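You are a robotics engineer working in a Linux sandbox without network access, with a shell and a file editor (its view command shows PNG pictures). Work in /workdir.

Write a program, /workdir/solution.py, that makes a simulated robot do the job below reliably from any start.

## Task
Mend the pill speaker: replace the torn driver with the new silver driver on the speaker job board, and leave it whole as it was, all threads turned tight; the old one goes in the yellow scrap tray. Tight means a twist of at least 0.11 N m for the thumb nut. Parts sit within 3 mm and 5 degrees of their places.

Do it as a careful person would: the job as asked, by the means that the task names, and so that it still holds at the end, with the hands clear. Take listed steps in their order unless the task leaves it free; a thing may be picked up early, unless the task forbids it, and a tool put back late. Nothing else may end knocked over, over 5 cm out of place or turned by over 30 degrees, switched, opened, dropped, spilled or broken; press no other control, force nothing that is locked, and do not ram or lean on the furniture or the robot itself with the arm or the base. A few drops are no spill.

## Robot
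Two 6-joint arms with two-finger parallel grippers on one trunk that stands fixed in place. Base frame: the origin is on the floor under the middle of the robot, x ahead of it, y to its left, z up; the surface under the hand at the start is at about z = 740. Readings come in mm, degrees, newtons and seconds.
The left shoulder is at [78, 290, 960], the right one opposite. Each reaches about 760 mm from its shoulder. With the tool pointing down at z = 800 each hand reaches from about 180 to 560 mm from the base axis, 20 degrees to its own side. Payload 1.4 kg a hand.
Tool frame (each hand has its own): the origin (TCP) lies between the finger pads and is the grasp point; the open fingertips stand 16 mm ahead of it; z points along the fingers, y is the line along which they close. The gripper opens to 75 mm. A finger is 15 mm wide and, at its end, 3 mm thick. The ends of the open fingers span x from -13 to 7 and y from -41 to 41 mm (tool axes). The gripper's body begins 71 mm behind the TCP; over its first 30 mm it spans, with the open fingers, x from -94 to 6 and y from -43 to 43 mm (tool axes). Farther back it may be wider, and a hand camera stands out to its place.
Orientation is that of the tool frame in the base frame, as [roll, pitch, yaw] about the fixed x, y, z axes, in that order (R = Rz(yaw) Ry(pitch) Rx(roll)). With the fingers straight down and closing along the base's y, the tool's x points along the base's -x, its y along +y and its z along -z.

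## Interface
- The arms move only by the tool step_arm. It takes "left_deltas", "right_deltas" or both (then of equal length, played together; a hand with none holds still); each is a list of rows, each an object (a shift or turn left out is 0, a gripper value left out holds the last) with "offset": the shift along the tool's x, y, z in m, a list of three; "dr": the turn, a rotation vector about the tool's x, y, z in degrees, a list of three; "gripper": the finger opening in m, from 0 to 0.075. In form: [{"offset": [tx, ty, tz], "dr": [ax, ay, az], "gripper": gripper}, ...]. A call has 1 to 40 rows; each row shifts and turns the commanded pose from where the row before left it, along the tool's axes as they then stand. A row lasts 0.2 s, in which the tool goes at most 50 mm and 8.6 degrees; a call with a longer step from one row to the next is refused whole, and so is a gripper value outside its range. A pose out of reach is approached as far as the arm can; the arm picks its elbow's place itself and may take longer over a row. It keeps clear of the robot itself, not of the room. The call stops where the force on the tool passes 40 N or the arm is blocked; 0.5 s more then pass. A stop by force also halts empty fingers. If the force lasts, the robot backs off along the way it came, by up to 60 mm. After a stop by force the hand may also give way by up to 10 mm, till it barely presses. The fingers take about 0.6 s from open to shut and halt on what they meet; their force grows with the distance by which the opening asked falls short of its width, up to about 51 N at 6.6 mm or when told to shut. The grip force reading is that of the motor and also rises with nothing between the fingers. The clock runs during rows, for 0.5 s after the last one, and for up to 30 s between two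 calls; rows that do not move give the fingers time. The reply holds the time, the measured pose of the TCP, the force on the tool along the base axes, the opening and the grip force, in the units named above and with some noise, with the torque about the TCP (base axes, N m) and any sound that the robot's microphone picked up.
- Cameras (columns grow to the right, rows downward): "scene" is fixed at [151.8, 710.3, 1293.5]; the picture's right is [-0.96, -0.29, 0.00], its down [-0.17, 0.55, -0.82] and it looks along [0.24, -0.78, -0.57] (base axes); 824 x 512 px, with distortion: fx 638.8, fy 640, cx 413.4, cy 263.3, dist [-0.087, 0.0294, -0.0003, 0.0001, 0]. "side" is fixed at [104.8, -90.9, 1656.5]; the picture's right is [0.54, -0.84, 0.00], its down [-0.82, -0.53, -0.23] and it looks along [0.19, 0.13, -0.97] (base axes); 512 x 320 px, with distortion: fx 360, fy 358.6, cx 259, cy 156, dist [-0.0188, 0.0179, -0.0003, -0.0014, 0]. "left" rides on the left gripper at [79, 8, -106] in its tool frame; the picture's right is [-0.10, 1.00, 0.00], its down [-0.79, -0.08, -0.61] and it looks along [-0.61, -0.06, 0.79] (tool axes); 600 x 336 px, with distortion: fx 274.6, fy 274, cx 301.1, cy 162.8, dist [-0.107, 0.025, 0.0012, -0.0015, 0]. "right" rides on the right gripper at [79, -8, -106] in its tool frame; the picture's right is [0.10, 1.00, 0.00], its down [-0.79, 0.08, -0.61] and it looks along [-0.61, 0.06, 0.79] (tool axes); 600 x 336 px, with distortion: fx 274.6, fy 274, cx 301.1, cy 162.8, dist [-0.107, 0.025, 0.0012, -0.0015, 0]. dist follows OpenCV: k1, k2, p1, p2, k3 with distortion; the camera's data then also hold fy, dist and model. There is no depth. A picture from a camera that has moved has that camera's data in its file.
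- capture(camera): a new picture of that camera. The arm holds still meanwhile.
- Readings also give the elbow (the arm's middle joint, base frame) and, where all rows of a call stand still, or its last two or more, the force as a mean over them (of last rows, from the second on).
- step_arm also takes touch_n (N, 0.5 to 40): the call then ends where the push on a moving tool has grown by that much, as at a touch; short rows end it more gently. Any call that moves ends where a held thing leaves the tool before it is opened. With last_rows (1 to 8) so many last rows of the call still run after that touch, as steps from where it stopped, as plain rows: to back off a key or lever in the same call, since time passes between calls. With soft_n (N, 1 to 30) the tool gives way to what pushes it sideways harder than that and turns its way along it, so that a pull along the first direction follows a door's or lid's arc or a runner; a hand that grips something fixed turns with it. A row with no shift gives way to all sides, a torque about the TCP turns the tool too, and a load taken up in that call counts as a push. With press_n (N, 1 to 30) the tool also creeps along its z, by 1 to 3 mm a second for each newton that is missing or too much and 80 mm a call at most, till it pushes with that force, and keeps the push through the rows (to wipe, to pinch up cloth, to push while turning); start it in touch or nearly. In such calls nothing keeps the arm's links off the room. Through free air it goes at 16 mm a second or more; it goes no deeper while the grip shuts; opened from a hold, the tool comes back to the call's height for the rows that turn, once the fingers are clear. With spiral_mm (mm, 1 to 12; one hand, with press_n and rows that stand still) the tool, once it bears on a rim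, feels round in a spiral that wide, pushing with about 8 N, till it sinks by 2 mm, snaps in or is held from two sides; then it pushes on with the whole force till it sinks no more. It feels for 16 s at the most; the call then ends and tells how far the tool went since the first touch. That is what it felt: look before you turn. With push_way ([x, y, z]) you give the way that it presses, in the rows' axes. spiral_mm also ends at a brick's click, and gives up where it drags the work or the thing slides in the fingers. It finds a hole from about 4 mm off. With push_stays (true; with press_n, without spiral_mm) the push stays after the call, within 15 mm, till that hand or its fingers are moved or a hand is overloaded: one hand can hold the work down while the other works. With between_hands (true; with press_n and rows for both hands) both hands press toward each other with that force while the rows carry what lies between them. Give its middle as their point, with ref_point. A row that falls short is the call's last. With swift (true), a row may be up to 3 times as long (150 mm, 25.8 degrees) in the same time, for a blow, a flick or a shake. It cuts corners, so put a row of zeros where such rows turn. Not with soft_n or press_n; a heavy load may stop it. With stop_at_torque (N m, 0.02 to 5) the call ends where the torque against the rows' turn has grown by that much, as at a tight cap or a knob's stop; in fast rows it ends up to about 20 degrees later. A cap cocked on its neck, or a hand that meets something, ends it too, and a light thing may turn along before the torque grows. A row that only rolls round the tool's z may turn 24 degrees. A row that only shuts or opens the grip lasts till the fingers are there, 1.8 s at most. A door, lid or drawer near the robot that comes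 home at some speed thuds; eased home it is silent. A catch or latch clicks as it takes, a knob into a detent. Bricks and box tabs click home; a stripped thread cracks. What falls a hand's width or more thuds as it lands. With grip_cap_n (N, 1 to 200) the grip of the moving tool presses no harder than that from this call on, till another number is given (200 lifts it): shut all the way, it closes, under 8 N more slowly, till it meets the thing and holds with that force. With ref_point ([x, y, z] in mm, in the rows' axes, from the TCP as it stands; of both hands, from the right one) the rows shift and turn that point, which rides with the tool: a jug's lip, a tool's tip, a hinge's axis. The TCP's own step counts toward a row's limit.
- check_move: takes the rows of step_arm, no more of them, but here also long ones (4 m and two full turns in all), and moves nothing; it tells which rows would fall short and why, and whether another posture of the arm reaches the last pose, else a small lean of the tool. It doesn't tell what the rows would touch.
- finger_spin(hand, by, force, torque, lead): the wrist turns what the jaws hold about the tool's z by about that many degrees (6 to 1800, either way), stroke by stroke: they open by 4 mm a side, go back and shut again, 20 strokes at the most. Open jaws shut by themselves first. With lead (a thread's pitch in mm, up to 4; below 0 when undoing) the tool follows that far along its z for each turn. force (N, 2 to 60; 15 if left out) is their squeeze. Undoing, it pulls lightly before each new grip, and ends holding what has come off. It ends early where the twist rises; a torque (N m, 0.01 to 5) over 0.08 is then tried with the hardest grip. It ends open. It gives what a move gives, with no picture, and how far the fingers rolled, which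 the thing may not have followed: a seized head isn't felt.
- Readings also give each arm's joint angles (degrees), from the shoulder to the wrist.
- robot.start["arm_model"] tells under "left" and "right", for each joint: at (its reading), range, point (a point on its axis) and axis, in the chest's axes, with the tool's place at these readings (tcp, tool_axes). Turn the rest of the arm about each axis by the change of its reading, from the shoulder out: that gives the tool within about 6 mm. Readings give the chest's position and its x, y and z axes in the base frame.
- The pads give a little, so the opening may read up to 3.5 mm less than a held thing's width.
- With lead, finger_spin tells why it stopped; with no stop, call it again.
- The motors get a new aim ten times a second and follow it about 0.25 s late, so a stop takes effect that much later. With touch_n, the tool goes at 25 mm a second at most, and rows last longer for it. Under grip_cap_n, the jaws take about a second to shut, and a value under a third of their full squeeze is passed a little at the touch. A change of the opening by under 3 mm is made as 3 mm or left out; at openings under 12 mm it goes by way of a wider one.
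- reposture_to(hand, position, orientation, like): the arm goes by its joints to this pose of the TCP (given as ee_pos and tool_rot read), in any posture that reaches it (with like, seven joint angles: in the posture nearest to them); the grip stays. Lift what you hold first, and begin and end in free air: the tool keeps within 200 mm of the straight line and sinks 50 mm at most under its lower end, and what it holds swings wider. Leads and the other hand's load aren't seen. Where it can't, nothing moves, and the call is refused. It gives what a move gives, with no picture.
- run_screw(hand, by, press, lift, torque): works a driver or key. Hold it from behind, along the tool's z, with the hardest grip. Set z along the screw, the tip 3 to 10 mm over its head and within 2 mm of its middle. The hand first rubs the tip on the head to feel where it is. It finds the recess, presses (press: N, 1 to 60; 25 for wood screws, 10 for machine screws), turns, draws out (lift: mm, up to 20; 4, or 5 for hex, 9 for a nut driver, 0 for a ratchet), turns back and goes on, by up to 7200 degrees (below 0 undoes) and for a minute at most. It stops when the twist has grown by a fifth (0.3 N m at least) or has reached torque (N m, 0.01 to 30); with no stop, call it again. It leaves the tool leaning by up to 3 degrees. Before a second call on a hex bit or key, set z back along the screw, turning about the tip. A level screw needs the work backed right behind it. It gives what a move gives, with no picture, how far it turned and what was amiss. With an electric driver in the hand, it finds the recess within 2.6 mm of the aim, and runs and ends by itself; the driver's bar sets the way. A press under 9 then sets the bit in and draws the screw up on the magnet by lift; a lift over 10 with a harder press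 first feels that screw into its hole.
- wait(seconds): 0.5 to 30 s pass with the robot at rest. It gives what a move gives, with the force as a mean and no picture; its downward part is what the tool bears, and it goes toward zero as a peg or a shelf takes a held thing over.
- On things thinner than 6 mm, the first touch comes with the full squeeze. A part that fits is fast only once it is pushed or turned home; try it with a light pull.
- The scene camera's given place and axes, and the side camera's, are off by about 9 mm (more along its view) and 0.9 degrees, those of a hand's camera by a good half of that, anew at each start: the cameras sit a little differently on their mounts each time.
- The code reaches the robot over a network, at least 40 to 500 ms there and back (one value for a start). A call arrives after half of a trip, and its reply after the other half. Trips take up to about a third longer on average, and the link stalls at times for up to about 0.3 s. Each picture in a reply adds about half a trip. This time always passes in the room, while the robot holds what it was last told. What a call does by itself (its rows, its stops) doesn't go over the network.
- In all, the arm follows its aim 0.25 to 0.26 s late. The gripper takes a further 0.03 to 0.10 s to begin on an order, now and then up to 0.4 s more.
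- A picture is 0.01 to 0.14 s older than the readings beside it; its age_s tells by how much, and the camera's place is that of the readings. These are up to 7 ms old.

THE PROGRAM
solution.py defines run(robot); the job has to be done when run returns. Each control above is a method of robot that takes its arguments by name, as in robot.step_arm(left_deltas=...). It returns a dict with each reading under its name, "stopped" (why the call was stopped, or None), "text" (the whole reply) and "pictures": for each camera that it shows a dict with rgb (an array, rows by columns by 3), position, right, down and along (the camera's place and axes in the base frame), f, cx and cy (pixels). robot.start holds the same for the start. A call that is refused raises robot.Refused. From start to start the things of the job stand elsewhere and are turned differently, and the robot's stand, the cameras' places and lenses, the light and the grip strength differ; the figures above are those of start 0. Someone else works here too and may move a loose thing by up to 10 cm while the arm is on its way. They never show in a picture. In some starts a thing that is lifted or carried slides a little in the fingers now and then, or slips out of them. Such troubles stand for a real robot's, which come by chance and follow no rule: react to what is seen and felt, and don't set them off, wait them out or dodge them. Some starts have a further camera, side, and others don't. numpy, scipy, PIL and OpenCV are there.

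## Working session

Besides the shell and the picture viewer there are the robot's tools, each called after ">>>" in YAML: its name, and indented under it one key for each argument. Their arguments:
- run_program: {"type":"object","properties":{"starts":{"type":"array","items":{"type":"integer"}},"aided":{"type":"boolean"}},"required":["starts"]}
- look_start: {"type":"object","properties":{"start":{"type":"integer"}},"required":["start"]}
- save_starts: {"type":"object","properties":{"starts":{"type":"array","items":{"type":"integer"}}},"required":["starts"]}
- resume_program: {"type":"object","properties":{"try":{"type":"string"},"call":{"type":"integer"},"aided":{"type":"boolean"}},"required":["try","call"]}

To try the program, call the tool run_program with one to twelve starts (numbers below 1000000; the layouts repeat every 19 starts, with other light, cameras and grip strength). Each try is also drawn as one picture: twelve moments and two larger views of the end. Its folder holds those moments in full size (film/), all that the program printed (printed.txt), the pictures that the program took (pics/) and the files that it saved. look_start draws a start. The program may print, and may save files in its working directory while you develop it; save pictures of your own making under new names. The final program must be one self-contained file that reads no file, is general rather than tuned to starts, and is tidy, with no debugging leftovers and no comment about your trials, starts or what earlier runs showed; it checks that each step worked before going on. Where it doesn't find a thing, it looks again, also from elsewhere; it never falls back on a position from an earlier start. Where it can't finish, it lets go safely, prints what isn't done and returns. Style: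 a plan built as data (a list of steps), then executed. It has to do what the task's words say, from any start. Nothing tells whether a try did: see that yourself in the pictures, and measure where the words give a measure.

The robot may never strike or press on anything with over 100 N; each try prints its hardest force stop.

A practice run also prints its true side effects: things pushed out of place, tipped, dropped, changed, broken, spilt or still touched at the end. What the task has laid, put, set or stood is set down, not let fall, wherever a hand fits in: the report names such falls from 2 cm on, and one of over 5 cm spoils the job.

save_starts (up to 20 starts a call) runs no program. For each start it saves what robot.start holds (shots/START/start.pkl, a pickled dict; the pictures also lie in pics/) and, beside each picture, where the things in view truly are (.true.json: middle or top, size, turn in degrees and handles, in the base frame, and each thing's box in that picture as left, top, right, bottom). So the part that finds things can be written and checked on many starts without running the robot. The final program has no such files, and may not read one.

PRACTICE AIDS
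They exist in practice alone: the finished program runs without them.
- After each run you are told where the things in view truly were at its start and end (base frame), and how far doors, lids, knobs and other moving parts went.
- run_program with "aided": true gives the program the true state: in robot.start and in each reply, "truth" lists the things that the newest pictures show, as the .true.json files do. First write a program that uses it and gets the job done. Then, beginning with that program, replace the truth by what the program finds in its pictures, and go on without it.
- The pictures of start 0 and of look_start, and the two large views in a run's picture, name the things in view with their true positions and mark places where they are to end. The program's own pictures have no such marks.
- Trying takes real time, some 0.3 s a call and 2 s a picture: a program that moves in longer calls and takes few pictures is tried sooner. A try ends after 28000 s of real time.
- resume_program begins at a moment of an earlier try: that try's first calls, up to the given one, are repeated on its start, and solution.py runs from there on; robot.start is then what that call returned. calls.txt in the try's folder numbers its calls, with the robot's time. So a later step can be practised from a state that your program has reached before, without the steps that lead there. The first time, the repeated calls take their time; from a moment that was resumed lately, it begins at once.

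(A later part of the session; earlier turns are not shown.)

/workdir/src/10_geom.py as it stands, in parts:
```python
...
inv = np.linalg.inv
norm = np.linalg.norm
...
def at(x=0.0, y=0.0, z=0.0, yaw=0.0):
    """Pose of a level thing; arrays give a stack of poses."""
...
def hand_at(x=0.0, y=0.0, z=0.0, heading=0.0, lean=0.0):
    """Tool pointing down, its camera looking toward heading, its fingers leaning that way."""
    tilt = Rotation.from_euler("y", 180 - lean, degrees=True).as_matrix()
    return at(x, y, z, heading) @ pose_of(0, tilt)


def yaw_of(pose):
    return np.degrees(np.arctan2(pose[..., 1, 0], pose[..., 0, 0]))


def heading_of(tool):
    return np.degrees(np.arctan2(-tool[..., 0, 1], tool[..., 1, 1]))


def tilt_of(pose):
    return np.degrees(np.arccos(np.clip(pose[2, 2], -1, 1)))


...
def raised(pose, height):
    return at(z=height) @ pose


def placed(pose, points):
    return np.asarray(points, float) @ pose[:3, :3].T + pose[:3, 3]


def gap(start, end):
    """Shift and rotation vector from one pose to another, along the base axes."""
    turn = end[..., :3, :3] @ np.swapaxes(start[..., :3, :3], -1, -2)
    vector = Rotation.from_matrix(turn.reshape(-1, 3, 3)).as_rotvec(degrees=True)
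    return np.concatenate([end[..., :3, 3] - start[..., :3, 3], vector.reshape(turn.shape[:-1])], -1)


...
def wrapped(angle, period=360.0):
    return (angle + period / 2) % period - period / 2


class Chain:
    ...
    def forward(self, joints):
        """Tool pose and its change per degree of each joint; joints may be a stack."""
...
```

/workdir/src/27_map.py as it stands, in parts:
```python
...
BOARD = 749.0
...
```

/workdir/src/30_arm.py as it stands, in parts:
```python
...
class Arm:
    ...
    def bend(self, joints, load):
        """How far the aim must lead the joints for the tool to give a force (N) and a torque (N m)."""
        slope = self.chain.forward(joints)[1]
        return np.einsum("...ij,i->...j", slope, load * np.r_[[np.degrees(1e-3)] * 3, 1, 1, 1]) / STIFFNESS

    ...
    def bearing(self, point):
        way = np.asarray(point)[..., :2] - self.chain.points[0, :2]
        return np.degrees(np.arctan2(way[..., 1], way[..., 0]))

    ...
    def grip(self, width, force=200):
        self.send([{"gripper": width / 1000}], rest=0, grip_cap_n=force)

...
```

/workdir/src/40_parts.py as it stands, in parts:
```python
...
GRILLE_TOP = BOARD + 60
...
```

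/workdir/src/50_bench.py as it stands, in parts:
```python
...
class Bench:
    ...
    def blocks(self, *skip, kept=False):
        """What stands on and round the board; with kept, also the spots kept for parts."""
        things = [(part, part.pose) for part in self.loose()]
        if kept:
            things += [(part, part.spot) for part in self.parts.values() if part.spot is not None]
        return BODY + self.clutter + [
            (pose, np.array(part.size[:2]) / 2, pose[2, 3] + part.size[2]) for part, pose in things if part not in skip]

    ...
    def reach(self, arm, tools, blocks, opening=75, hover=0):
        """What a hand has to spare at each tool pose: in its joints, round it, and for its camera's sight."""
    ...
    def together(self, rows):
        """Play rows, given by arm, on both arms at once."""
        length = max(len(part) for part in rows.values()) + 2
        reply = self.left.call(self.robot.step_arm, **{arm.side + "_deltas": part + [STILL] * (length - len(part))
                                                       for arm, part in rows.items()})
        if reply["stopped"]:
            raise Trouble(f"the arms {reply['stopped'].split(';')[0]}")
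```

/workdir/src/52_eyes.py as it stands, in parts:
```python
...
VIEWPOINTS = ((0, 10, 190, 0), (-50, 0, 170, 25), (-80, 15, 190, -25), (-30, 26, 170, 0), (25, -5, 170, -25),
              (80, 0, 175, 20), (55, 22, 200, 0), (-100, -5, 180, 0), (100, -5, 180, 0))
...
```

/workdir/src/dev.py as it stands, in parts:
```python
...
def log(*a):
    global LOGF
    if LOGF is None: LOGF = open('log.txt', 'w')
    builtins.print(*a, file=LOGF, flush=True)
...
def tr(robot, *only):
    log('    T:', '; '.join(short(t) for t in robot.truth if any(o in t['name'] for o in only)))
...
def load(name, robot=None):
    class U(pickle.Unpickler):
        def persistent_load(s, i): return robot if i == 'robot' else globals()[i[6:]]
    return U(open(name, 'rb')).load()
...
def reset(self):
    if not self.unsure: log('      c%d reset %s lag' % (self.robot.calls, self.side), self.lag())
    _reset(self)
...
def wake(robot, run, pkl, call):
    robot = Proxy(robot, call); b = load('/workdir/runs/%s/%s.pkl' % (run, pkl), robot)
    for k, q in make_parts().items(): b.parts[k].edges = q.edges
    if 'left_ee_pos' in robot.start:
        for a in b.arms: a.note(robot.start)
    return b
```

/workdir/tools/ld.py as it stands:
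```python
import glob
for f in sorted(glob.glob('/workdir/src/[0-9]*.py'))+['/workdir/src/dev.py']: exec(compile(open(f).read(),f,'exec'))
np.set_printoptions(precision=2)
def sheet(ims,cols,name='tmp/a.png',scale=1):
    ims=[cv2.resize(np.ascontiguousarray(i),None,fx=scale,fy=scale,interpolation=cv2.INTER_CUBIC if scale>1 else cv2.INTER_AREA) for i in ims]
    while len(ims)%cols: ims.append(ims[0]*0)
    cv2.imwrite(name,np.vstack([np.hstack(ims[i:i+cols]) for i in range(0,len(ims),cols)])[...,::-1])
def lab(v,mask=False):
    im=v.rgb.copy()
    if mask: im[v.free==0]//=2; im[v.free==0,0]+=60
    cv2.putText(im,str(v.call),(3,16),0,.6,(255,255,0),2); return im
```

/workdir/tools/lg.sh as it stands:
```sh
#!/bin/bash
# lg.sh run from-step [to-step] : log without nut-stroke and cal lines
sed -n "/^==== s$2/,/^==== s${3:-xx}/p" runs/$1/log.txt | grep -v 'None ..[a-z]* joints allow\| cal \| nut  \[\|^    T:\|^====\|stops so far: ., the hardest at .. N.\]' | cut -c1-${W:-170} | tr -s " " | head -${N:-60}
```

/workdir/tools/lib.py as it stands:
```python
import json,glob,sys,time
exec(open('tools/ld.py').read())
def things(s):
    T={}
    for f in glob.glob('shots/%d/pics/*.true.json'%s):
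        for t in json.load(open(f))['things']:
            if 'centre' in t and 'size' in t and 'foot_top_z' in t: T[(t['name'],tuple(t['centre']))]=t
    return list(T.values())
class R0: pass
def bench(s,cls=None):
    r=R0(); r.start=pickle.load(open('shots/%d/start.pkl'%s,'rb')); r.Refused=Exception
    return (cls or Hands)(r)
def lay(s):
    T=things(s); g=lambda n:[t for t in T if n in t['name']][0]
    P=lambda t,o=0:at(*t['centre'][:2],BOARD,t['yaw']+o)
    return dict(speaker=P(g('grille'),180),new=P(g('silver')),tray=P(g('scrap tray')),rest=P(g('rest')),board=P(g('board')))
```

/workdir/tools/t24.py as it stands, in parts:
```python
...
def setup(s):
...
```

```bash
cd /workdir; sleep 60; cat tmp/ta.txt | tail -4; cat > tools/t31.py <<'EOF'
__name__='x'
exec(open('tools/t24.py').read())
PL={}
for k in 'ab': PL.update(pickle.load(open('tmp/places%s.pkl'%k,'rb')))
def vp(target, heading, lean, distance):
    pose = hand_at(heading=heading, lean=lean); a=np.radians(np.clip(46-lean,13,22))
    return at(*(np.asarray(target) - pose[:3, :3] @ ([79, 0, -106] + distance * np.array([-np.sin(a), 0, np.cos(a)])))) @ pose
for s in (1,6,12,15,16,3,2):
    b=setup(s); b.speaker.pose=PL[s]['place']; arm=b.right; out=[]
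    for swing, lean, distance, along in VIEWPOINTS:
        top = b.speaker.pose @ at(z=GRILLE_TOP - BOARD)
        target = placed(top, [along, 0, 0])
        heading = arm.bearing(target) + arm.sign * swing
        if abs(wrapped(heading - yaw_of(top), 180)) < 45:
            target = placed(at(*top[:3, 3], heading), [-35, 0, 0])
        res=[]
        for f,C in ((viewpoint,[(1,m) for m in (0,12,24,36)]),(vp,[(sh,m) for sh in (1,.6,.3) for m in (0,12,24,36) if lean+m<42])):
            poses=np.array([f(target,arm.bearing(target)+sh*arm.sign*swing,lean+m,distance) for sh,m in C])
            poses = raised(poses, (GRILLE_TOP + 45 - poses[:, 2, 3]).clip(0))
            good = b.reach(arm, poses, b.blocks()) > 6
            res.append('%.0f/%d'%(C[good.argmax()][0]*swing,lean+C[good.argmax()][1]) if good.any() else '-')
        out.append('%s>%s'%tuple(res))
    print(s,'%.0f'%norm(b.speaker.pose[:2,3]-arm.chain.points[0,:2]),*out)
EOF
python tools/t31.py
```

```text
5 9s [450. 127.] -> [401.25 137.79] 106 left right ['378', '555']
6 19s [521. 153.] -> [491. 170.] 75 left left ['450', '638']
7 28s [375.  89.] -> [375.  89.] 85 left right ['379', '501']
8 31s [415.  34.] -> [373.56 -95.94] 91 right right ['505', '374']Traceback (most recent call last):
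  File "/workdir/tools/t31.py", line 4, in <module>
    for k in 'ab': PL.update(pickle.load(open('tmp/places%s.pkl'%k,'rb')))
                                         ~~~~^^^^^^^^^^^^^^^^^^^^^^^^^^^
FileNotFoundError: [Errno 2] No such file or directory: 'tmp/placesa.pkl'
```

```bash
cd /workdir; sleep 20; cat tmp/ta.txt | tail -2; python tools/t31.py
```

```text
8 31s [415.  34.] -> [373.56 -95.94] 91 right right ['505', '374']
9 17s [418.  62.] -> [339.03 126.93] 88 left right ['328', '510']
1 641 0/34>0/34 ->- ->-24/39 -30/38>-30/38 ->- ->- ->- ->- ->-
6 638 0/34>0/34 ->-15/36 ->-24/39 -30/38>-30/38 ->- ->- ->- ->- ->-
12 618 0/34>0/34 ->-30/36 ->-24/39 -30/38>-30/38 25/31>- ->- ->16/34 ->- ->-
15 617 0/34>0/34 ->-30/36 ->-24/39 -30/38>-30/38 25/31>8/31 ->- ->16/34 ->- ->-
16 650 0/34>0/34 ->- ->- -30/38>-18/38 ->- ->- ->- ->- ->-
3 595 0/22>0/22 -50/36>-50/36 ->-48/39 -30/26>-30/26 25/31>25/31 ->24/36 ->33/34 ->- ->-
2 574 0/22>0/22 -50/24>-50/24 ->-48/27 -30/26>-30/26 25/31>25/31 ->- ->33/34 ->-30/31 ->30/31
```

```bash
cd /workdir; N=40 W=200 tools/lg.sh 038_start7 4; sed -n '140,160p' runs/038_start7/calls.txt | cut -c1-200; for r in runs/03[2-8]_start*; do echo $r $(grep -h "pop\|snap" $r/log.txt | head -4 | cut -c1-60 | tr '\n' ' ') $(grep -h pull_grille $r/log.txt | head -1); done
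```

```text
140 285.6 s step_arm
141 285.7 s capture
142 290.8 s step_arm
143 292.9 s step_arm
144 295.2 s step_arm
145 299.8 s step_arm
146 302.0 s step_arm
147 303.8 s step_arm
148 305.3 s step_arm
149 306.8 s step_arm
150 308.6 s step_arm
151 310.4 s step_arm
152 312.2 s step_arm
153 314.0 s step_arm
154 315.2 s step_arm
155 316.0 s step_arm
156 316.8 s reposture_to
157 317.8 s step_arm
158 318.6 s reposture_to
159 319.6 s step_arm
160 322.6 s step_arm
runs/032_start0
runs/032_start18
runs/033_start0 ! 157 step_arm None ['heard: pop'] pull_grille c143 t316
runs/033_start11 ! 142 step_arm None ['heard: pop'] pull_grille c124 t261
runs/033_start18 ! 158 step_arm None ['heard: pop'] pull_grille c143 t303
runs/033_start5 ! 146 step_arm None ['heard: pop'] pull_grille c127 t281
runs/034_start1
runs/034_start2 ! 143 step_arm None ['heard: pop'] ! 761 step_arm None ['heard: snap'] pull_grille c124 t285
runs/034_start3
runs/034_start4 ! 132 step_arm None ['heard: pop'] ! 682 step_arm None ['heard: snap', 'stops so far: 1, the pull_grille c116 t205
runs/035_start4
runs/036_start4
runs/037_start1
runs/037_start20
runs/037_start21
runs/037_start23
runs/038_start1
runs/038_start3
runs/038_start6
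runs/038_start7 ! 153 step_arm None ["left joints allow a turn about the ! 154 step_arm None ['right hand out of reach, approached pull_grille c138 t274grep: runs/032_start0/log.txt: No such file or directory
grep: runs/032_start0/log.txt: No such file or directory
grep: runs/032_start18/log.txt: No such file or directory
grep: runs/032_start18/log.txt: No such file or directory
grep: runs/035_start4/log.txt: No such file or directory
grep: runs/035_start4/log.txt: No such file or directory
```

```bash
cd /workdir; cat tools/mv.py; cat > tools/pl.py <<'EOF'
exec(open('tools/lib.py').read())
for r in sys.argv[1:]:
    M=load('runs/%s/moves.pkl'%r)
    g=[m for m in M if 'pull_grille' in m['who'] and 'close_on' in m['who']]
    L=open('runs/%s/log.txt'%r).read().split('\n')
    p=[int(l.split()[1]) for l in L if 'pop' in l]
    print(r,[m['call'] for m in g],p, 'pull at', [8+3*(x-g[1]['call']-1) for x in p])
EOF
python tools/pl.py 033_start0 033_start11 033_start18 033_start5 034_start2 034_start4 038_start7; sed -n '/pull_grille c138/,$p' runs/038_start7/log.txt | cut -c1-420 | head -12
```

```text
# mv.py run first last
import sys
exec(open('tools/ld.py').read())
np.set_printoptions(precision=1)
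for m in load('runs/%s/moves.pkl'%sys.argv[1]):
    if int(sys.argv[2])<=m['call']<=int(sys.argv[3]):
        print(m['call'],'t%.0f'%m['t'],m['arm'][0],'n%d'%m['n'],m['pose'][:3,3],'h%.0f tilt%.0f'%(heading_of(m['pose']),tilt_of(-m['pose'])),'q',m['q'].round(),'lag',m['aim']-m['q'],'F',np.round(m['F']),'Mz',m['M'][2],'w',m['w'],m['who'].split('/',1)[-1][-32:],m['stop'] or '')
033_start0 [153, 154, 205, 206] [157] pull at [14]
033_start11 [136, 137] [142] pull at [20]
033_start18 [154, 155] [158] pull at [14]
033_start5 [139, 140] [146] pull at [23]
034_start2 [135, 136] [143] pull at [26]
034_start4 [127, 128] [132] pull at [17]
038_start7 [148, 149, 198, 199, 247, 248] [153] pull at [17]
  pull_grille c138 t274
   ! 139 step_arm None ["right joints allow a turn about the tool's z of: [130.0, -120.0]"]
   ! 140 step_arm None ["left joints allow a turn about the tool's z of: [110.0, -130.0]"]
      c141 l speaker  [342.8  37.2 749.1] 60.1 d [0.6 0.6 0.1 0.1 0.2 0. ] ag 0.00
   ! 142 step_arm None ["left joints allow a turn about the tool's z of: [10.0, -220.0]"]
   ! 143 step_arm None ["left joints allow a turn about the tool's z of: [10.0, -220.0]"]
   ! 144 step_arm None ["left joints allow a turn about the tool's z of: [10.0, -220.0]"]
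   ! 145 step_arm None ["right joints allow a turn about the tool's z of: [130.0, -110.0]"]
   ! 146 step_arm None ["right joints allow a turn about the tool's z of: [130.0, -110.0]"]
   ! 147 step_arm None ["right joints allow a turn about the tool's z of: [130.0, -110.0]"]
   ! 148 step_arm None ["left joints allow a turn about the tool's z of: [10.0, -220.0]"]
   ! 149 step_arm None ["right joints allow a turn about the tool's z of: [130.0, -110.0]"]
```

```bash
cd /workdir; sed -n '/pull_grille c138/,$p' runs/038_start7/log.txt | grep -v "None \[\"[a-z]* joints allow[^\"]*\"\]$" | sed 's/"[a-z]* joints allow[^"]*", //g' | cut -c1-330 | head -30; grep -h "pop" runs/038_start7/log.txt | cut -c1-300
```

```text
  pull_grille c138 t274
      c141 l speaker  [342.8  37.2 749.1] 60.1 d [0.6 0.6 0.1 0.1 0.2 0. ] ag 0.00
   ! 150 step_arm None ["right joints allow a turn about the tool's z of: [130.0, -110.0]"]
   ! 151 step_arm None ["right joints allow a turn about the tool's z of: [130.0, -110.0]"]
   ! 152 step_arm None ["right joints allow a turn about the tool's z of: [130.0, -110.0]"]
   ! 153 step_arm None ['heard: pop']
   ! 154 step_arm None ['right hand out of reach, approached as far as the arm can: row 3 (row 3: the arm would meet the other arm; short by 5.0 mm and 1.0 degrees)', 'heard: snap']
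   ! 155 step_arm stopped in row 2 (left hand): the arm was blocked (arm near the other arm); the commanded pose is now the measured one ['stopped in row 2 (left hand): the arm was blocked (arm near the other arm); the commanded pose is now the measured one']
   TROUBLE the arms stopped in row 2 (left hand): the arm was blocked (arm near the other arm)  @ <module>:75/take_out:1820/pull_grille:1630/together:958
  regroup c155 t316
  search c161 t325 speaker
      c164 l speaker  [342.7  37.1 749.2] 60.2 d [-0.  -0.   0.2  0.2 -0.   0.1] ag 0.00
    -> True cpu 0.2 [342.7  37.1 749.2] 60
  search c164 t334 new driver
    -> True cpu 0.5 [279.5 300.2 749.7] 116
  survey c166 t338
  reallot c187 t369
    -> 11.52529111761136 cpu 2.3
  pull_grille c187 t369
      c190 l speaker  [343.3  37.5 749.2] 60.2 d [0.6 0.4 0.2 0.  0.2 0. ] ag 0.00
   ! 200 step_arm None ["right joints allow a turn about the tool's z of: [130.0, -110.0]"]
   ! 201 step_arm None ["right joints allow a turn about the tool's z of: [130.0, -110.0]"]
   ! 202 step_arm None ["right joints allow a turn about the tool's z of: [130.0, -110.0]"]
   ! 203 step_arm None ["right joints allow a turn about the tool's z of: [10.0, -20.0]"]
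   ! 204 step_arm stopped in row 4 (left hand): the arm was blocked (arm near the other arm); the commanded pose is now the measured one ['stopped in row 4 (left hand): the arm was blocked (arm near the other arm); the commanded pose is now the measured one']
   TROUBLE the arms stopped in row 4 (left hand): the arm was blocked (arm near the other arm)  @ <module>:75/take_out:1820/pull_grille:1630/together:958
  regroup c204 t410
  search c210 t419 speaker
      c213 l speaker  [343.   37.4 749.3] 60.4 d [-0.4 -0.1  0.3  0.1 -0.1  0.2] ag 0.00
    -> True cpu 0.2 [343.   37.4 749.3] 60
   ! 153 step_arm None ["left joints allow a turn about the tool's z of: [10.0, -10.0]", "right joints allow a turn about the tool's z of: [20.0, -20.0]", 'heard: pop']
```

```bash
cd /workdir; cat > tools/pl.py <<'EOF'
exec(open('tools/lib.py').read())
np.set_printoptions(precision=0)
for r,top in (('033_start11',20),('033_start5',23),('034_start2',26),('034_start4',17),('038_start7',20)):
    M=load('runs/%s/moves.pkl'%r); b=bench(int(r.split('start')[1]))
    g=[m for m in M if 'pull_grille' in m['who'] and 'close_on' in m['who']][:2]
    arms=[getattr(b,m['arm']) for m in g]
    P0=[a.chain.forward(m['q'])[0] for a,m in zip(arms,g)]
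    fr=at(*(P0[0][:2,3]+P0[1][:2,3])/2,BOARD,heading_of(P0[0]))
    print(r,g[0]['arm'],g[0]['q'],g[1]['q'])
    for f in (0,top):
        out=[]
        for a,m,F in zip(arms,g,(-min(f+8,33)*(f>0),f)):
            aim=m['q']+m['droop']+a.bend(m['q'],np.array([0,0,F,0,0,0.]))
            p=inv(fr)@a.chain.forward(aim)[0]
            out+=[p[:3,3],'z',p[:3,2]*100,'y',p[:3,1]*100,'lean %.0f |'%tilt_of(-p)]
        print('   ',f,*out)
EOF
python tools/pl.py
```

```text
033_start11 right [ 52.  59.  68.  28.  62. -46.] [ -3.  16. 139.  15.  44. -71.]
    0 [-31.  -2.  24.] z [ 60.  -0. -80.] y [  0. 100.  -0.] lean 37 | [31. -1. 51.] z [-73.   1. -69.] y [   4. -100.   -6.] lean 47 |
    20 [-128.   88.  -94.] z [ 25.  26. -93.] y [ 8. 95. 29.] lean 21 | [  1. -28.  98.] z [-85.  -3. -53.] y [  -0. -100.    6.] lean 58 |
033_start5 right [ 43.  51.  83.  17.  63. -44.] [  8.  30. 115.  25.  44. -77.]
    0 [-28.   2.  29.] z [ 63.  -3. -78.] y [  0. 100.  -4.] lean 39 | [30. -5. 53.] z [-72.   3. -69.] y [  -4. -100.   -0.] lean 46 |
    23 [-146.  107.  -92.] z [ 21.  27. -94.] y [10. 95. 29.] lean 20 | [ -5. -39. 128.] z [-87.  -3. -50.] y [ -7. -98.  18.] lean 60 |
034_start2 right [ 45.  59.  67.  31.  60. -57.] [  6.  22. 129.  10.  47. -62.]
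    0 [-28.  -2.  28.] z [ 60.  -6. -80.] y [  0. 100.  -8.] lean 37 | [29. -2. 52.] z [-71.   4. -70.] y [  -4. -100.   -2.] lean 46 |
    26 [-125.  124. -105.] z [ 24.  31. -92.] y [ 8. 94. 34.] lean 23 | [-19. -42. 136.] z [-88.  -1. -47.] y [-10. -97.  21.] lean 62 |
034_start4 right [ 59.  49.  89.  12.  72. -23.] [ -4.  16. 138.  35.  46. -97.]
    0 [-34.  -3.  21.] z [ 58.   3. -82.] y [ -0. 100.   4.] lean 35 | [36.  1. 51.] z [-71.   2. -71.] y [   3. -100.   -6.] lean 45 |
    17 [-151.   46.  -76.] z [ 18.  17. -97.] y [ 7. 98. 18.] lean 14 | [ 17. -11.  79.] z [-80.  -2. -60.] y [   5. -100.   -3.] lean 53 |
038_start7 left [ 28.  42. 101.  43.  54. -99.] [ 47.  22. 135. -22.  81.  -8.]
    0 [-34.   3.  17.] z [ 59.  -0. -80.] y [ -0. 100.  -1.] lean 36 | [32. -0. 59.] z [-72.  -6. -69.] y [   8. -100.    1.] lean 46 |
    20 [-57. -44. -44.] z [ 46. -15. -87.] y [  2.  99. -16.] lean 29 | [-46.   5. 176.] z [-95.  -6. -31.] y [  9. -99.  -7.] lean 72 |
```

```bash
cd /workdir; cat > tools/pl.py <<'EOF'
exec(open('tools/lib.py').read())
np.set_printoptions(precision=0)
for r,top,k in (('033_start11',20,0),('033_start5',23,0),('034_start2',26,0),('034_start4',17,0),('038_start7',17,0),('038_start7',20,0),('038_start7',20,2),('038_start7',20,4)):
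    M=load('runs/%s/moves.pkl'%r); b=bench(int(r.split('start')[1]))
    g=[m for m in M if 'pull_grille' in m['who'] and 'close_on' in m['who']][k:k+2]
    arms=[getattr(b,m['arm']) for m in g]
    out=[]
    for a,m,F in zip(arms,g,(-min(top+8,33),top)):
        d=a.bend(m['q'],np.array([0,0,F,0,0,0.]))
        G=gap(a.chain.forward(m['q'])[0],a.chain.forward(m['q']+d)[0])
        out+=[a.side[0],F,d,'%.0fmm %.0fdeg |'%(norm(G[:3]),norm(G[3:]))]
    print(r,*out)
EOF
python tools/pl.py; grep -n "blocked" runs/038_start7/log.txt | cut -c1-100; ls runs/038_start7 runs/013_start0; grep -h -i "blocked" runs/01[1-5]_start*/printed.txt | cut -c1-300 | head
```

```text
033_start11 r -28 [ 0. 11.  6. 11.  7. -0.] 178mm 29deg | l 20 [  0.  -4.  -3.  -3. -10.   0.] 62mm 14deg |
033_start5 r -31 [ 0. 11.  7. 15.  8.  0.] 199mm 34deg | l 23 [  0.  -6.  -4.  -3. -12.   0.] 89mm 17deg |
034_start2 r -33 [ 0. 12.  7. 13.  9.  1.] 206mm 34deg | l 26 [  0.  -6.  -4.  -8. -12.   0.] 105mm 21deg |
034_start4 r -25 [ 0.  9.  5. 12.  4. -0.] 159mm 27deg | l 17 [ 0. -3. -2.  3. -8.  0.] 36mm 8deg |
038_start7 l -25 [ 0.  6.  3. -2.  9. -0.] 72mm 11deg | r 17 [  0.  -5.  -4. -14.  -1.   0.] 120mm 22deg |
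038_start7 l -28 [ 0.  7.  4. -3. 10. -0.] 81mm 13deg | r 20 [  0.  -6.  -4. -16.  -2.   0.] 142mm 26deg |
038_start7 l -28 [ 0.  7.  4. -3. 10. -0.] 81mm 13deg | r 20 [  0.  -6.  -4. -16.  -2.   0.] 142mm 26deg |
038_start7 l -28 [ 0.  7.  4. -2. 10. -0.] 81mm 13deg | r 20 [  0.  -6.  -4. -16.  -2.   0.] 142mm 26deg |
148:   ! 155 step_arm stopped in row 2 (left hand): the arm was blocked (arm near the other arm); th
149:   TROUBLE the arms stopped in row 2 (left hand): the arm was blocked (arm near the other arm)  
194:   ! 204 step_arm stopped in row 4 (left hand): the arm was blocked (arm near the other arm); th
195:   TROUBLE the arms stopped in row 4 (left hand): the arm was blocked (arm near the other arm)  
240:   ! 253 step_arm stopped in row 4 (left hand): the arm was blocked (arm near the other arm); th
241:   TROUBLE the arms stopped in row 4 (left hand): the arm was blocked (arm near the other arm)  
runs/013_start0:
calls.txt
film
film.png
pics
prepull.pkl
printed.txt
pulled.pkl
solution.py
views.pkl

runs/038_start7:
calls.txt
end.pkl
film
film.png
fits.pkl
log.txt
moves.pkl
pics
printed.txt
s00.pkl
s01.pkl
s02.pkl
s03.pkl
s04.pkl
solution.py
views.pkl
   ! 74 step_arm stopped in row 6 (right hand): the arm was blocked (hand on something outside); the commanded pose is now the measured one None
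```

```bash
cd /workdir; cat exp/e21.py; cat tools/build.py; cat > exp/e22.py <<'EOF'
def run(robot):
    b = wake(robot, '038_start7', 's04', 149); robot = b.robot
    M = load('/workdir/runs/038_start7/moves.pkl')
    holder, puller = b.left, b.right
    for a in b.arms:
        m = [m for m in M if m['call'] <= 149 and m['arm'] == a.side][-1]
        a.aim, a.droop, a.friction = m['aim'], m['droop'], m['friction']
    u = puller.pose[:3, 3] - holder.pose[:3, 3]; u[2] = 0; u /= norm(u)
    aims = [a.aim for a in b.arms]
    def probe(pull, hold, T):
        rows = {}
        for a, F in ((holder, [0, 0, -hold] - T * u), (puller, [0, 0, pull] + T * u)):
            old = a.aim
            aim = a.joints + a.droop + a.bend(a.joints, np.r_[F, 0, 0, 0])
            rows[a.side + '_deltas'] = a.rows(a.aim + np.outer(np.arange(1, 9) / 8, aim - a.aim)); a.aim = old
        t = robot.r.check_move(**rows)['text']
        return t
    log(probe(10, 18, 0)); log(probe(25, 33, 0))
    for T in (0, 3, 6, 9):
        log(T, [(p, 'ok' if 'every row is in reach' in probe(p, min(p + 8, 33), T) else 'NO') for p in (14, 17, 20, 23, 26, 29, 32)])
    log(probe(32, 33, 6))
    print('done')
EOF
python tools/build.py exp/e22.py
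```

```text
def run(robot):
    b = wake(robot, '034_start4', 's05', 146)
    arm = b.left
    raw = arm.call
    def call(control, **kw):
        t = b.robot.time; rep = raw(control, **kw)
        if abs(arm.aim - arm.joints).max() > 12:
            print(b.robot.calls, 'dt %.1f' % (b.robot.time - t), arm.joints, arm.aim, rep['stopped'], [l[:300] for l in rep['text'].split('\n') if not l.startswith(('right_', 'chest', 'left_', 'time'))], [k for k in rep if not k.startswith(('left', 'right'))])
            print([np.round(r.get('offset', [0]), 3).tolist() + np.round(r.get('dr', [0]), 1).tolist() for r in kw['left_deltas'][:4]])
            raise KeyError
        return rep
    arm.call = call
    try: b.unscrew(b.parts['first nut'])
    except KeyError: pass
    del arm.call; finish()
import sys,glob
# build.py exp-file | dev | final
parts=sorted(glob.glob('/workdir/src/[0-9]*.py'))
if sys.argv[1]!='final': parts+=['/workdir/src/dev.py',sys.argv[1]]
open('/workdir/solution.py','w').write(''.join(open(p).read() for p in parts))
import py_compile; py_compile.compile('/workdir/solution.py',doraise=True)
```

>>> resume_program:
  try: "038_start7"
  call: 149
  aided: true

```text
start 7: the program ran to its end; ended at 310 s after 31 calls; force stops 0; side effects: pill case is still touched; pill grille is still touched; picture: runs/039_start7/film.png
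truly, at the start (base frame, mm): pill speaker housing middle [375.0, 89.0, 776.0], turned -95.0 degrees; silver driver middle [279.0, 300.0, 762.0], turned -154.0 degrees; pill speaker grille middle [375.0, 89.0, 790.0], turned -95.0 degrees; yellow scrap tray top [298.0, -128.0, 753.0], turned 173.0 degrees; scrap tray middle [298.0, -128.0, 759.0], turned -7.0 degrees; parts rest middle [217.0, 50.0, 756.0], turned -90.0 degrees; speaker job board middle [312.0, 50.0, 744.0], turned -90.0 degrees; solder reel middle [181.0, -340.0, 754.0], turned -85.0 degrees; speaker leaflet middle [611.0, 50.0, 873.0], turned -85.0 degrees; blue cloth middle [597.0, 384.0, 762.0], its own corners [[616.0, 322.0, 741.0], [536.0, 291.0, 758.0], [568.0, 447.0, 741.0], [738.0, 339.0, 760.0]], 19% lying open; solder reel middle [181.0, -426.0, 754.0], turned -94.0 degrees
truly, at the end (base frame, mm): pill speaker housing middle [341.0, 37.0, 776.0], turned -120.0 degrees; silver driver middle [279.0, 300.0, 762.0], turned -154.0 degrees; pill speaker grille middle [341.0, 37.0, 790.0], turned -120.0 degrees; yellow scrap tray top [298.0, -128.0, 753.0], turned 173.0 degrees; speaker job board middle [312.0, 50.0, 744.0], turned -90.0 degrees; parts rest middle [217.0, 50.0, 756.0], turned -90.0 degrees; scrap tray middle [298.0, -128.0, 759.0], turned -7.0 degrees; speaker leaflet middle [611.0, 50.0, 873.0], turned -85.0 degrees; solder reel middle [181.0, -340.0, 754.0], turned -85.0 degrees; blue cloth middle [597.0, 384.0, 762.0], its own corners [[616.0, 322.0, 741.0], [536.0, 291.0, 758.0], [568.0, 447.0, 741.0], [738.0, 339.0, 760.0]], 19% lying open
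done
```

```bash
cd /workdir; cut -c1-700 runs/039_start7/log.txt
```

```text
every row is in reach
left hand would fall short: row 7 (row 7: the arm would meet the other arm; short by 11.0 mm and 2.0 degrees; another posture of the arm reaches the last pose)
right hand would fall short: row 7 (row 7: the arm would meet the other arm; short by 21.0 mm and 4.0 degrees; no clear posture reaches the last pose from here)
0 [(14, 'ok'), (17, 'ok'), (20, 'NO'), (23, 'NO'), (26, 'NO'), (29, 'NO'), (32, 'NO')]
3 [(14, 'ok'), (17, 'ok'), (20, 'ok'), (23, 'ok'), (26, 'NO'), (29, 'NO'), (32, 'NO')]
6 [(14, 'ok'), (17, 'ok'), (20, 'ok'), (23, 'ok'), (26, 'ok'), (29, 'NO'), (32, 'NO')]
9 [(14, 'ok'), (17, 'ok'), (20, 'ok'), (23, 'ok'), (26, 'ok'), (29, 'ok'), (32, 'ok')]
right hand would fall short: row 7, 8 (row 7: the arm would meet the other arm; short by 8.0 mm and 1.0 degrees; no clear posture reaches the last pose from here)
```

```bash
cd /workdir; cat > exp/e23.py <<'EOF'
def run(robot):
    b = wake(robot, '038_start7', 's04', 149); robot = b.robot
    M = load('/workdir/runs/038_start7/moves.pkl')
    holder, puller = b.left, b.right
    for a in b.arms:
        m = [m for m in M if m['call'] <= 149 and m['arm'] == a.side][-1]
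        a.aim, a.droop, a.friction = m['aim'], m['droop'], m['friction']
    u = puller.pose[:3, 3] - holder.pose[:3, 3]; u[2] = 0; u /= norm(u)
    q0 = {a: a.joints for a in b.arms}; z0 = {a: a.pose for a in b.arms}
    def go(pull, hold, T):
        rows = {}
        for a, F in ((holder, [0, 0, -hold] - T * u), (puller, [0, 0, pull] + T * u)):
            aim = q0[a] + a.droop + a.bend(q0[a], np.r_[F, 0, 0, 0])
            rows[a] = a.rows(a.aim + np.outer(np.arange(1, 5) / 4, aim - a.aim))
        try: b.together(rows)
        finally:
            r = robot.last
            log(pull, hold, T, *[x for a in b.arms for x in (a.side[0], a.aim - a.joints, gap(z0[a], a.pose), 'F', r[a.side + '_contact_force'])], [k for k in r if not k.startswith(('left', 'right'))] if pull == 0 and T == 0 else '')
    try:
        for T in (0, 4, 8, 11, 14, 17, 20): go(0, 20, T)
    except Trouble as e: log(e)
    for a in b.arms: a.reset()
    try:
        go(0, 0, 0)
        for p in (8, 11, 14, 17, 20, 23, 26, 29, 32):
            go(p, min(p + 8, 33), 0.3 * p)
            robot.capture(camera='scene'); tr(robot, 'housing', 'grille')
    except Trouble as e: log(e)
    print('done')
EOF
python tools/build.py exp/e23.py
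```

```text
(no output)
```

>>> resume_program:
  try: "038_start7"
  call: 149
  aided: true

```text
start 7: the program ran to its end; ended at 341 s after 28 calls; force stops 0; side effects: pill case is still touched; pill grille is still touched; picture: runs/040_start7/film.png
truly, at the start (base frame, mm): pill speaker housing middle [375.0, 89.0, 776.0], turned -95.0 degrees; silver driver middle [279.0, 300.0, 762.0], turned -154.0 degrees; pill speaker grille middle [375.0, 89.0, 790.0], turned -95.0 degrees; yellow scrap tray top [298.0, -128.0, 753.0], turned 173.0 degrees; scrap tray middle [298.0, -128.0, 759.0], turned -7.0 degrees; parts rest middle [217.0, 50.0, 756.0], turned -90.0 degrees; speaker job board middle [312.0, 50.0, 744.0], turned -90.0 degrees; solder reel middle [181.0, -340.0, 754.0], turned -85.0 degrees; speaker leaflet middle [611.0, 50.0, 873.0], turned -85.0 degrees; blue cloth middle [597.0, 384.0, 762.0], its own corners [[616.0, 322.0, 741.0], [536.0, 291.0, 758.0], [568.0, 447.0, 741.0], [738.0, 339.0, 760.0]], 19% lying open; solder reel middle [181.0, -426.0, 754.0], turned -94.0 degrees
truly, at the end (base frame, mm): pill speaker housing middle [342.0, 38.0, 776.0], turned -120.0 degrees; silver driver middle [279.0, 300.0, 762.0], turned -154.0 degrees; driver gasket middle [342.0, 38.0, 787.0], turned -120.0 degrees; pill speaker grille middle [342.0, 39.0, 802.0], turned -120.0 degrees; speaker job board middle [312.0, 50.0, 744.0], turned -90.0 degrees; parts rest middle [217.0, 50.0, 756.0], turned -90.0 degrees; scrap tray middle [298.0, -128.0, 759.0], turned -7.0 degrees; speaker leaflet middle [611.0, 50.0, 873.0], turned -85.0 degrees; solder reel middle [181.0, -340.0, 754.0], turned -85.0 degrees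; blue cloth middle [597.0, 384.0, 762.0], its own corners [[616.0, 322.0, 741.0], [536.0, 291.0, 758.0], [568.0, 447.0, 741.0], [738.0, 339.0, 760.0]], 19% lying open
done
```

```bash
cd /workdir; cut -c1-330 runs/040_start7/log.txt | head -50
```

```text
0 20 0 l [ 0.1  5.   2.4 -2.2  6.5 -0.1] [ 0.3  2.  -0.9  0.6 -0.2  0. ] F [0.1, 0.2, 18.2] r [-0.  -0.3  0.1 -0.3  0.1  0. ] [-0.4  0.2 -0.2 -0.1  0.1  0.1] F [0.4, 1.8, -1.3] ['stopped', 'text', 'time', 'chest position', 'chest axes', 'truth', 'pictures']
0 20 4 l [-0.9  5.   2.4 -2.3 10.  -0.2] [ 0.6  1.7 -1.2  0.8 -0.3  0. ] F [-3.5, -1.5, 19.6] r [-0.1  0.1  1.2  3.9  0.7  0.1] [ 0.2 -0.7 -0.1 -0.1  0.2 -0. ] F [2.4, 3.7, -0.1] 
0 20 8 l [-1.9  5.   2.2 -2.3 13.6 -0.1] [ 1.2  2.7 -1.5  0.8 -0.4  0.2] F [-1.7, -6.6, 19.9] r [-0.2  0.6  2.2  8.1  1.2  0.1] [-1.4 -1.9 -1.2 -0.4  0.4  0.1] F [3.1, 6.9, -0.1] 
0 20 11 l [-2.7  5.   2.2 -2.4 16.1 -0.1] [ 1.7  3.1 -1.7  1.  -0.5  0.2] F [-6.7, -8.9, 18.6] r [-0.4  0.8  3.1 11.2  1.5  0.1] [-2.4 -2.  -2.  -0.6  0.6  0.2] F [5.0, 9.0, -0.5] 
0 20 14 l [-3.4  5.   2.2 -2.5 18.8 -0.1] [ 2.2  3.5 -1.7  1.  -0.6  0.3] F [-7.3, -10.8, 19.6] r [-0.6  1.1  3.6 14.5  1.9  0. ] [-4.1 -3.5 -3.6 -0.8  0.9  0.1] F [6.2, 11.2, -0.5] 
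0 20 17 l [-4.2  4.9  2.1 -2.6 21.4 -0.1] [ 2.6  4.1 -1.9  1.1 -0.6  0.4] F [-8.1, -13.7, 19.2] r [-0.7  1.4  4.3 17.7  2.4  0.1] [-5.7 -4.4 -4.7 -1.   1.1  0.3] F [8.8, 14.4, -0.3] 
0 20 20 l [-5.   4.9  2.1 -2.6 24.  -0.2] [ 3.2  4.5 -2.5  1.3 -0.7  0.5] F [-9.0, -15.8, 18.1] r [-1.   1.7  5.2 20.9  2.7  0. ] [-6.3 -4.6 -5.2 -1.2  1.2  0.3] F [9.8, 15.9, -0.1] 
      c156 reset left lag [-4.9  4.9  2.2 -2.4 24.  -0.1]
      c157 reset right lag [-0.8  2.2  5.1 21.   2.7  0.1]
0 0 0 l [ 0.2 -0.  -0.1 -0.1  0.1 -0.1] [ 0.5  0.7 -0.1 -0.1  0.   0.2] F [0.0, -0.6, 0.2] r [-0.1 -0.2 -0.  -0.3  0.1  0. ] [-0.8 -0.2  0.1 -0.1  0.1  0.1] F [1.1, 0.8, -1.3] ['stopped', 'text', 'time', 'chest position', 'chest axes', 'truth', 'pictures']
8 16 2.4 l [-0.5  4.   1.9 -1.8  7.3 -0.1] [ 0.3  1.  -0.9  0.6 -0.2 -0. ] F [-2.8, -1.5, 14.6] r [-0.  -2.1 -1.  -3.8 -0.3  0.1] [ 0.9 -0.4  0.9  0.1 -0.2 -0.1] F [2.0, 3.0, -9.0] 
    T: housing [341.0, 37.0, 776.0] -120.0 0; grille [341.0, 37.0, 790.0] -120.0 0
11 19 3.3 l [-0.7  4.8  2.1 -2.   9.1 -0.3] [ 0.3  1.4 -1.   0.6 -0.3  0.1] F [0.9, -3.6, 19.0] r [ 0.  -2.7 -1.4 -5.1 -0.3  0.1] [ 1.7 -0.8  1.5  0.2 -0.2 -0.2] F [2.1, 3.0, -10.9] 
    T: housing [341.0, 37.0, 776.0] -120.0 0; grille [341.0, 37.0, 790.0] -120.0 0
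14 22 4.2 l [-1.   5.7  2.4 -2.3 10.9 -0.3] [ 0.2  1.7 -1.   0.7 -0.3  0.1] F [-1.8, -4.2, 21.1] r [ 0.1 -3.5 -1.7 -6.5 -0.5  0.2] [ 2.6 -0.8  2.   0.2 -0.4 -0.3] F [3.1, 4.0, -14.2] 
    T: housing [341.0, 37.0, 776.0] -120.0 0; grille [341.0, 37.0, 790.0] -120.0 0
17 25 5.1 l [-1.2  6.4  2.9 -2.7 12.7 -0.2] [ 0.2  2.  -1.2  0.8 -0.3  0.1] F [-3.0, -3.7, 24.1] r [-0.  -4.2 -2.  -8.  -0.7  0.2] [ 2.3 -0.1  2.4  0.2 -0.4 -0.2] F [2.0, 2.8, -16.8] 
    T: housing [341.0, 37.0, 776.0] -120.0 0; grille [341.0, 37.0, 790.0] -120.0 0
   ! 168 step_arm None ['heard: pop']
20 28 6.0 l [-1.4  7.   3.1 -3.1 14.6 -0.1] [-0.6  3.3 -2.4  1.  -0.1  0.1] F [-2.9, -4.1, 27.0] r [-0.1 -4.1 -2.4 -9.5 -0.9  0.1] [ 3.3  0.8  7.   0.7 -0.8 -0.2] F [0.7, 1.0, -11.8] 
    T: housing [341.0, 37.0, 776.0] -120.0 0; grille [341.0, 38.0, 795.0] -120.0 0
23 31 6.8999999999999995 l [-1.6  7.3  3.4 -3.4 16.3 -0.2] [-2.3  4.6 -5.9  1.4  0.3  0.2] F [-4.4, -3.9, 28.9] r [ -0.1  -4.7  -2.8 -10.9  -1.    0.1] [ 3.2  1.7  8.4  0.8 -0.9 -0.2] F [0.2, -0.7, -11.6] 
    T: housing [341.0, 37.0, 776.0] -120.0 0; grille [341.0, 38.0, 796.0] -120.0 1
26 33 7.8 l [-1.8  7.7  3.7 -3.7 17.8 -0.2] [-2.   5.1 -6.2  1.4  0.4  0.2] F [-7.2, -3.4, 30.0] r [ -0.   -4.4  -3.2 -12.7  -1.2  -0.1] [ 4.8  1.5 14.   1.3 -1.2 -0.5] F [-0.5, -0.6, -11.0] 
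    T: housing [341.0, 37.0, 776.0] -120.0 0; grille [341.0, 38.0, 800.0] -120.0 3
29 33 8.7 l [-2.   7.7  3.6 -3.7 18.6 -0.2] [-2.3  5.7 -6.7  1.5  0.4  0.3] F [-4.2, -5.7, 32.1] r [ -0.1  -4.7  -3.3 -14.3  -1.3  -0.1] [ 5.4  3.2 17.2  1.6 -1.4 -0.5] F [-1.7, -0.2, -11.7] 
    T: housing [341.0, 37.0, 776.0] -120.0 0; grille [342.0, 38.0, 802.0] -120.0 5
32 33 9.6 l [-2.2  7.7  3.6 -3.8 19.4 -0.1] [-2.1  6.1 -6.7  1.5  0.4  0.3] F [-3.7, -6.6, 30.8] r [ -0.1  -5.4  -3.7 -15.5  -1.5  -0.3] [ 6.5  3.1 17.8  1.8 -1.4 -0.8] F [-0.8, -0.9, -15.2] 
    T: housing [342.0, 38.0, 776.0] -120.0 0; grille [342.0, 39.0, 802.0] -120.0 5
```

```bash
cd /workdir; python - <<'EOF'
s=open('exp/e23.py').read()
a=s.index("    try:\n        for T in"); b=s.index("    try:\n        go(0, 0, 0)")
s=s[:a]+"    holder.grip(75); holder.grip(0, 28); log(holder.width, robot.last['left_finger_force']); q0[holder] = holder.joints\n"+s[b:]
s=s.replace("(8, 11, 14, 17, 20, 23, 26, 29, 32)","(8, 10, 12, 14, 16, 18, 20, 22)")
open('exp/e24.py','w').write(s)
EOF
python tools/build.py exp/e24.py
```

```text
(no output)
```

>>> resume_program:
  try: "038_start7"
  call: 149
  aided: true

```text
start 7: the program ran to its end; ended at 327 s after 19 calls; force stops 0; side effects: pill board is still touched; pill case is still touched; pill grille is still touched; picture: runs/041_start7/film.png
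truly, at the start (base frame, mm): pill speaker housing middle [375.0, 89.0, 776.0], turned -95.0 degrees; silver driver middle [279.0, 300.0, 762.0], turned -154.0 degrees; pill speaker grille middle [375.0, 89.0, 790.0], turned -95.0 degrees; yellow scrap tray top [298.0, -128.0, 753.0], turned 173.0 degrees; scrap tray middle [298.0, -128.0, 759.0], turned -7.0 degrees; parts rest middle [217.0, 50.0, 756.0], turned -90.0 degrees; speaker job board middle [312.0, 50.0, 744.0], turned -90.0 degrees; solder reel middle [181.0, -340.0, 754.0], turned -85.0 degrees; speaker leaflet middle [611.0, 50.0, 873.0], turned -85.0 degrees; blue cloth middle [597.0, 384.0, 762.0], its own corners [[616.0, 322.0, 741.0], [536.0, 291.0, 758.0], [568.0, 447.0, 741.0], [738.0, 339.0, 760.0]], 19% lying open; solder reel middle [181.0, -426.0, 754.0], turned -94.0 degrees
truly, at the end (base frame, mm): pill speaker housing middle [342.0, 37.0, 776.0], turned -120.0 degrees; silver driver middle [279.0, 300.0, 762.0], turned -154.0 degrees; pill speaker grille middle [342.0, 38.0, 795.0], turned -120.0 degrees; speaker job board middle [312.0, 50.0, 744.0], turned -90.0 degrees; parts rest middle [217.0, 50.0, 756.0], turned -90.0 degrees; scrap tray middle [298.0, -128.0, 759.0], turned -7.0 degrees; speaker leaflet middle [611.0, 50.0, 873.0], turned -85.0 degrees; solder reel middle [181.0, -340.0, 754.0], turned -85.0 degrees; blue cloth middle [597.0, 384.0, 762.0], its own corners [[616.0, 322.0, 741.0], [536.0, 291.0, 758.0], [568.0, 447.0, 741.0], [738.0, 339.0, 760.0]], 19% lying open
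done
```

```bash
cd /workdir; cut -c1-250 runs/041_start7/log.txt | head -50
```

```text
57.7 26.1
0 0 0 l [ 0.  -0.1  0.  -0.4  0.1  0.1] [ 0.8 -0.1 -0.2  0.1 -0.1 -0.1] F [-1.6, 1.6, -0.2] r [-0.  -0.3  0.  -0.1 -0.1 -0.2] [ 0.7 -0.4 -0.1 -0.  -0.1 -0.3] F [-0.8, 0.0, 1.1] ['stopped', 'text', 'time', 'chest position', 'chest axes', 'truth', 'pic
8 16 2.4 l [-0.4  4.   1.7 -1.6  7.3 -0. ] [ 1.5  1.5 -1.2  0.6 -0.6 -0. ] F [0.1, -2.3, 14.9] r [ 0.1 -2.2 -0.9 -3.7 -0.3  0. ] [ 2.5 -1.1  0.6  0.1 -0.2 -0.4] F [1.1, 0.9, -8.0] 
    T: housing [342.0, 37.0, 777.0] -120.0 0; grille [342.0, 37.0, 790.0] -120.0 0
10 18 3.0 l [-0.6  4.5  2.1 -1.8  8.4 -0.1] [ 1.6  1.7 -1.4  0.7 -0.5  0. ] F [-2.6, -2.2, 17.3] r [-0.  -2.7 -1.2 -4.5 -0.6 -0.1] [ 2.2 -0.4  1.   0.1 -0.3 -0.4] F [1.5, 2.2, -11.2] 
    T: housing [342.0, 37.0, 777.0] -120.0 0; grille [342.0, 37.0, 790.0] -120.0 0
12 20 3.5999999999999996 l [-0.7  5.   2.3 -2.   9.7 -0. ] [ 1.6  2.  -1.6  0.7 -0.5  0. ] F [-2.0, -3.7, 18.9] r [-0.  -3.1 -1.3 -5.7 -0.6  0. ] [ 2.2  0.1  1.7  0.1 -0.3 -0.3] F [1.5, 3.1, -12.7] 
    T: housing [342.0, 37.0, 777.0] -120.0 0; grille [342.0, 37.0, 790.0] -120.0 0
14 22 4.2 l [-0.9  5.5  2.5 -2.2 10.8 -0.1] [ 1.6  2.2 -1.6  0.8 -0.6  0. ] F [-2.3, -2.8, 21.3] r [ 0.  -3.6 -1.5 -6.6 -0.7 -0. ] [ 3.  -0.1  2.1  0.2 -0.3 -0.4] F [3.6, 3.6, -13.4] 
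    T: housing [342.0, 37.0, 777.0] -120.0 0; grille [342.0, 37.0, 790.0] -120.0 0
16 24 4.8 l [-1.1  6.   2.8 -2.6 12.  -0. ] [ 1.7  2.4 -1.8  0.9 -0.6 -0. ] F [-4.4, -2.2, 23.7] r [-0.1 -4.  -1.8 -7.4 -0.8  0. ] [ 2.6  0.6  2.4  0.3 -0.5 -0.3] F [3.2, 3.6, -15.0] 
    T: housing [342.0, 37.0, 777.0] -120.0 0; grille [342.0, 37.0, 790.0] -120.0 0
18 26 5.3999999999999995 l [-1.2  6.5  3.  -2.7 13.3 -0.1] [ 1.8  2.7 -2.   0.9 -0.6  0.1] F [-5.7, -3.7, 25.7] r [-0.2 -4.5 -2.1 -8.3 -1.  -0. ] [ 2.   0.9  2.4  0.3 -0.5 -0.3] F [4.8, 4.4, -17.8] 
    T: housing [342.0, 37.0, 777.0] -120.0 0; grille [342.0, 37.0, 790.0] -120.0 0
20 28 6.0 l [-1.4  7.   3.1 -2.9 14.4 -0.1] [ 1.   3.3 -2.4  1.1 -0.5  0.1] F [-4.3, -3.2, 27.9] r [-0.1 -5.  -2.3 -9.1 -1.1  0. ] [ 3.2  0.6  2.8  0.3 -0.6 -0.4] F [4.3, 5.2, -19.7] 
    T: housing [342.0, 37.0, 777.0] -120.0 0; grille [342.0, 37.0, 790.0] -120.0 0
   ! 167 step_arm None ['heard: pop']
22 30 6.6 l [-1.5  7.4  3.1 -3.1 15.6 -0.1] [-0.5  4.4 -4.   1.3 -0.2  0.1] F [-3.0, -4.4, 27.3] r [ -0.1  -4.6  -2.5 -10.4  -1.2  -0. ] [ 4.   1.5  7.7  0.7 -0.9 -0.5] F [0.7, 1.0, -12.4] 
    T: housing [342.0, 37.0, 776.0] -120.0 0; grille [342.0, 38.0, 795.0] -120.0 0
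```

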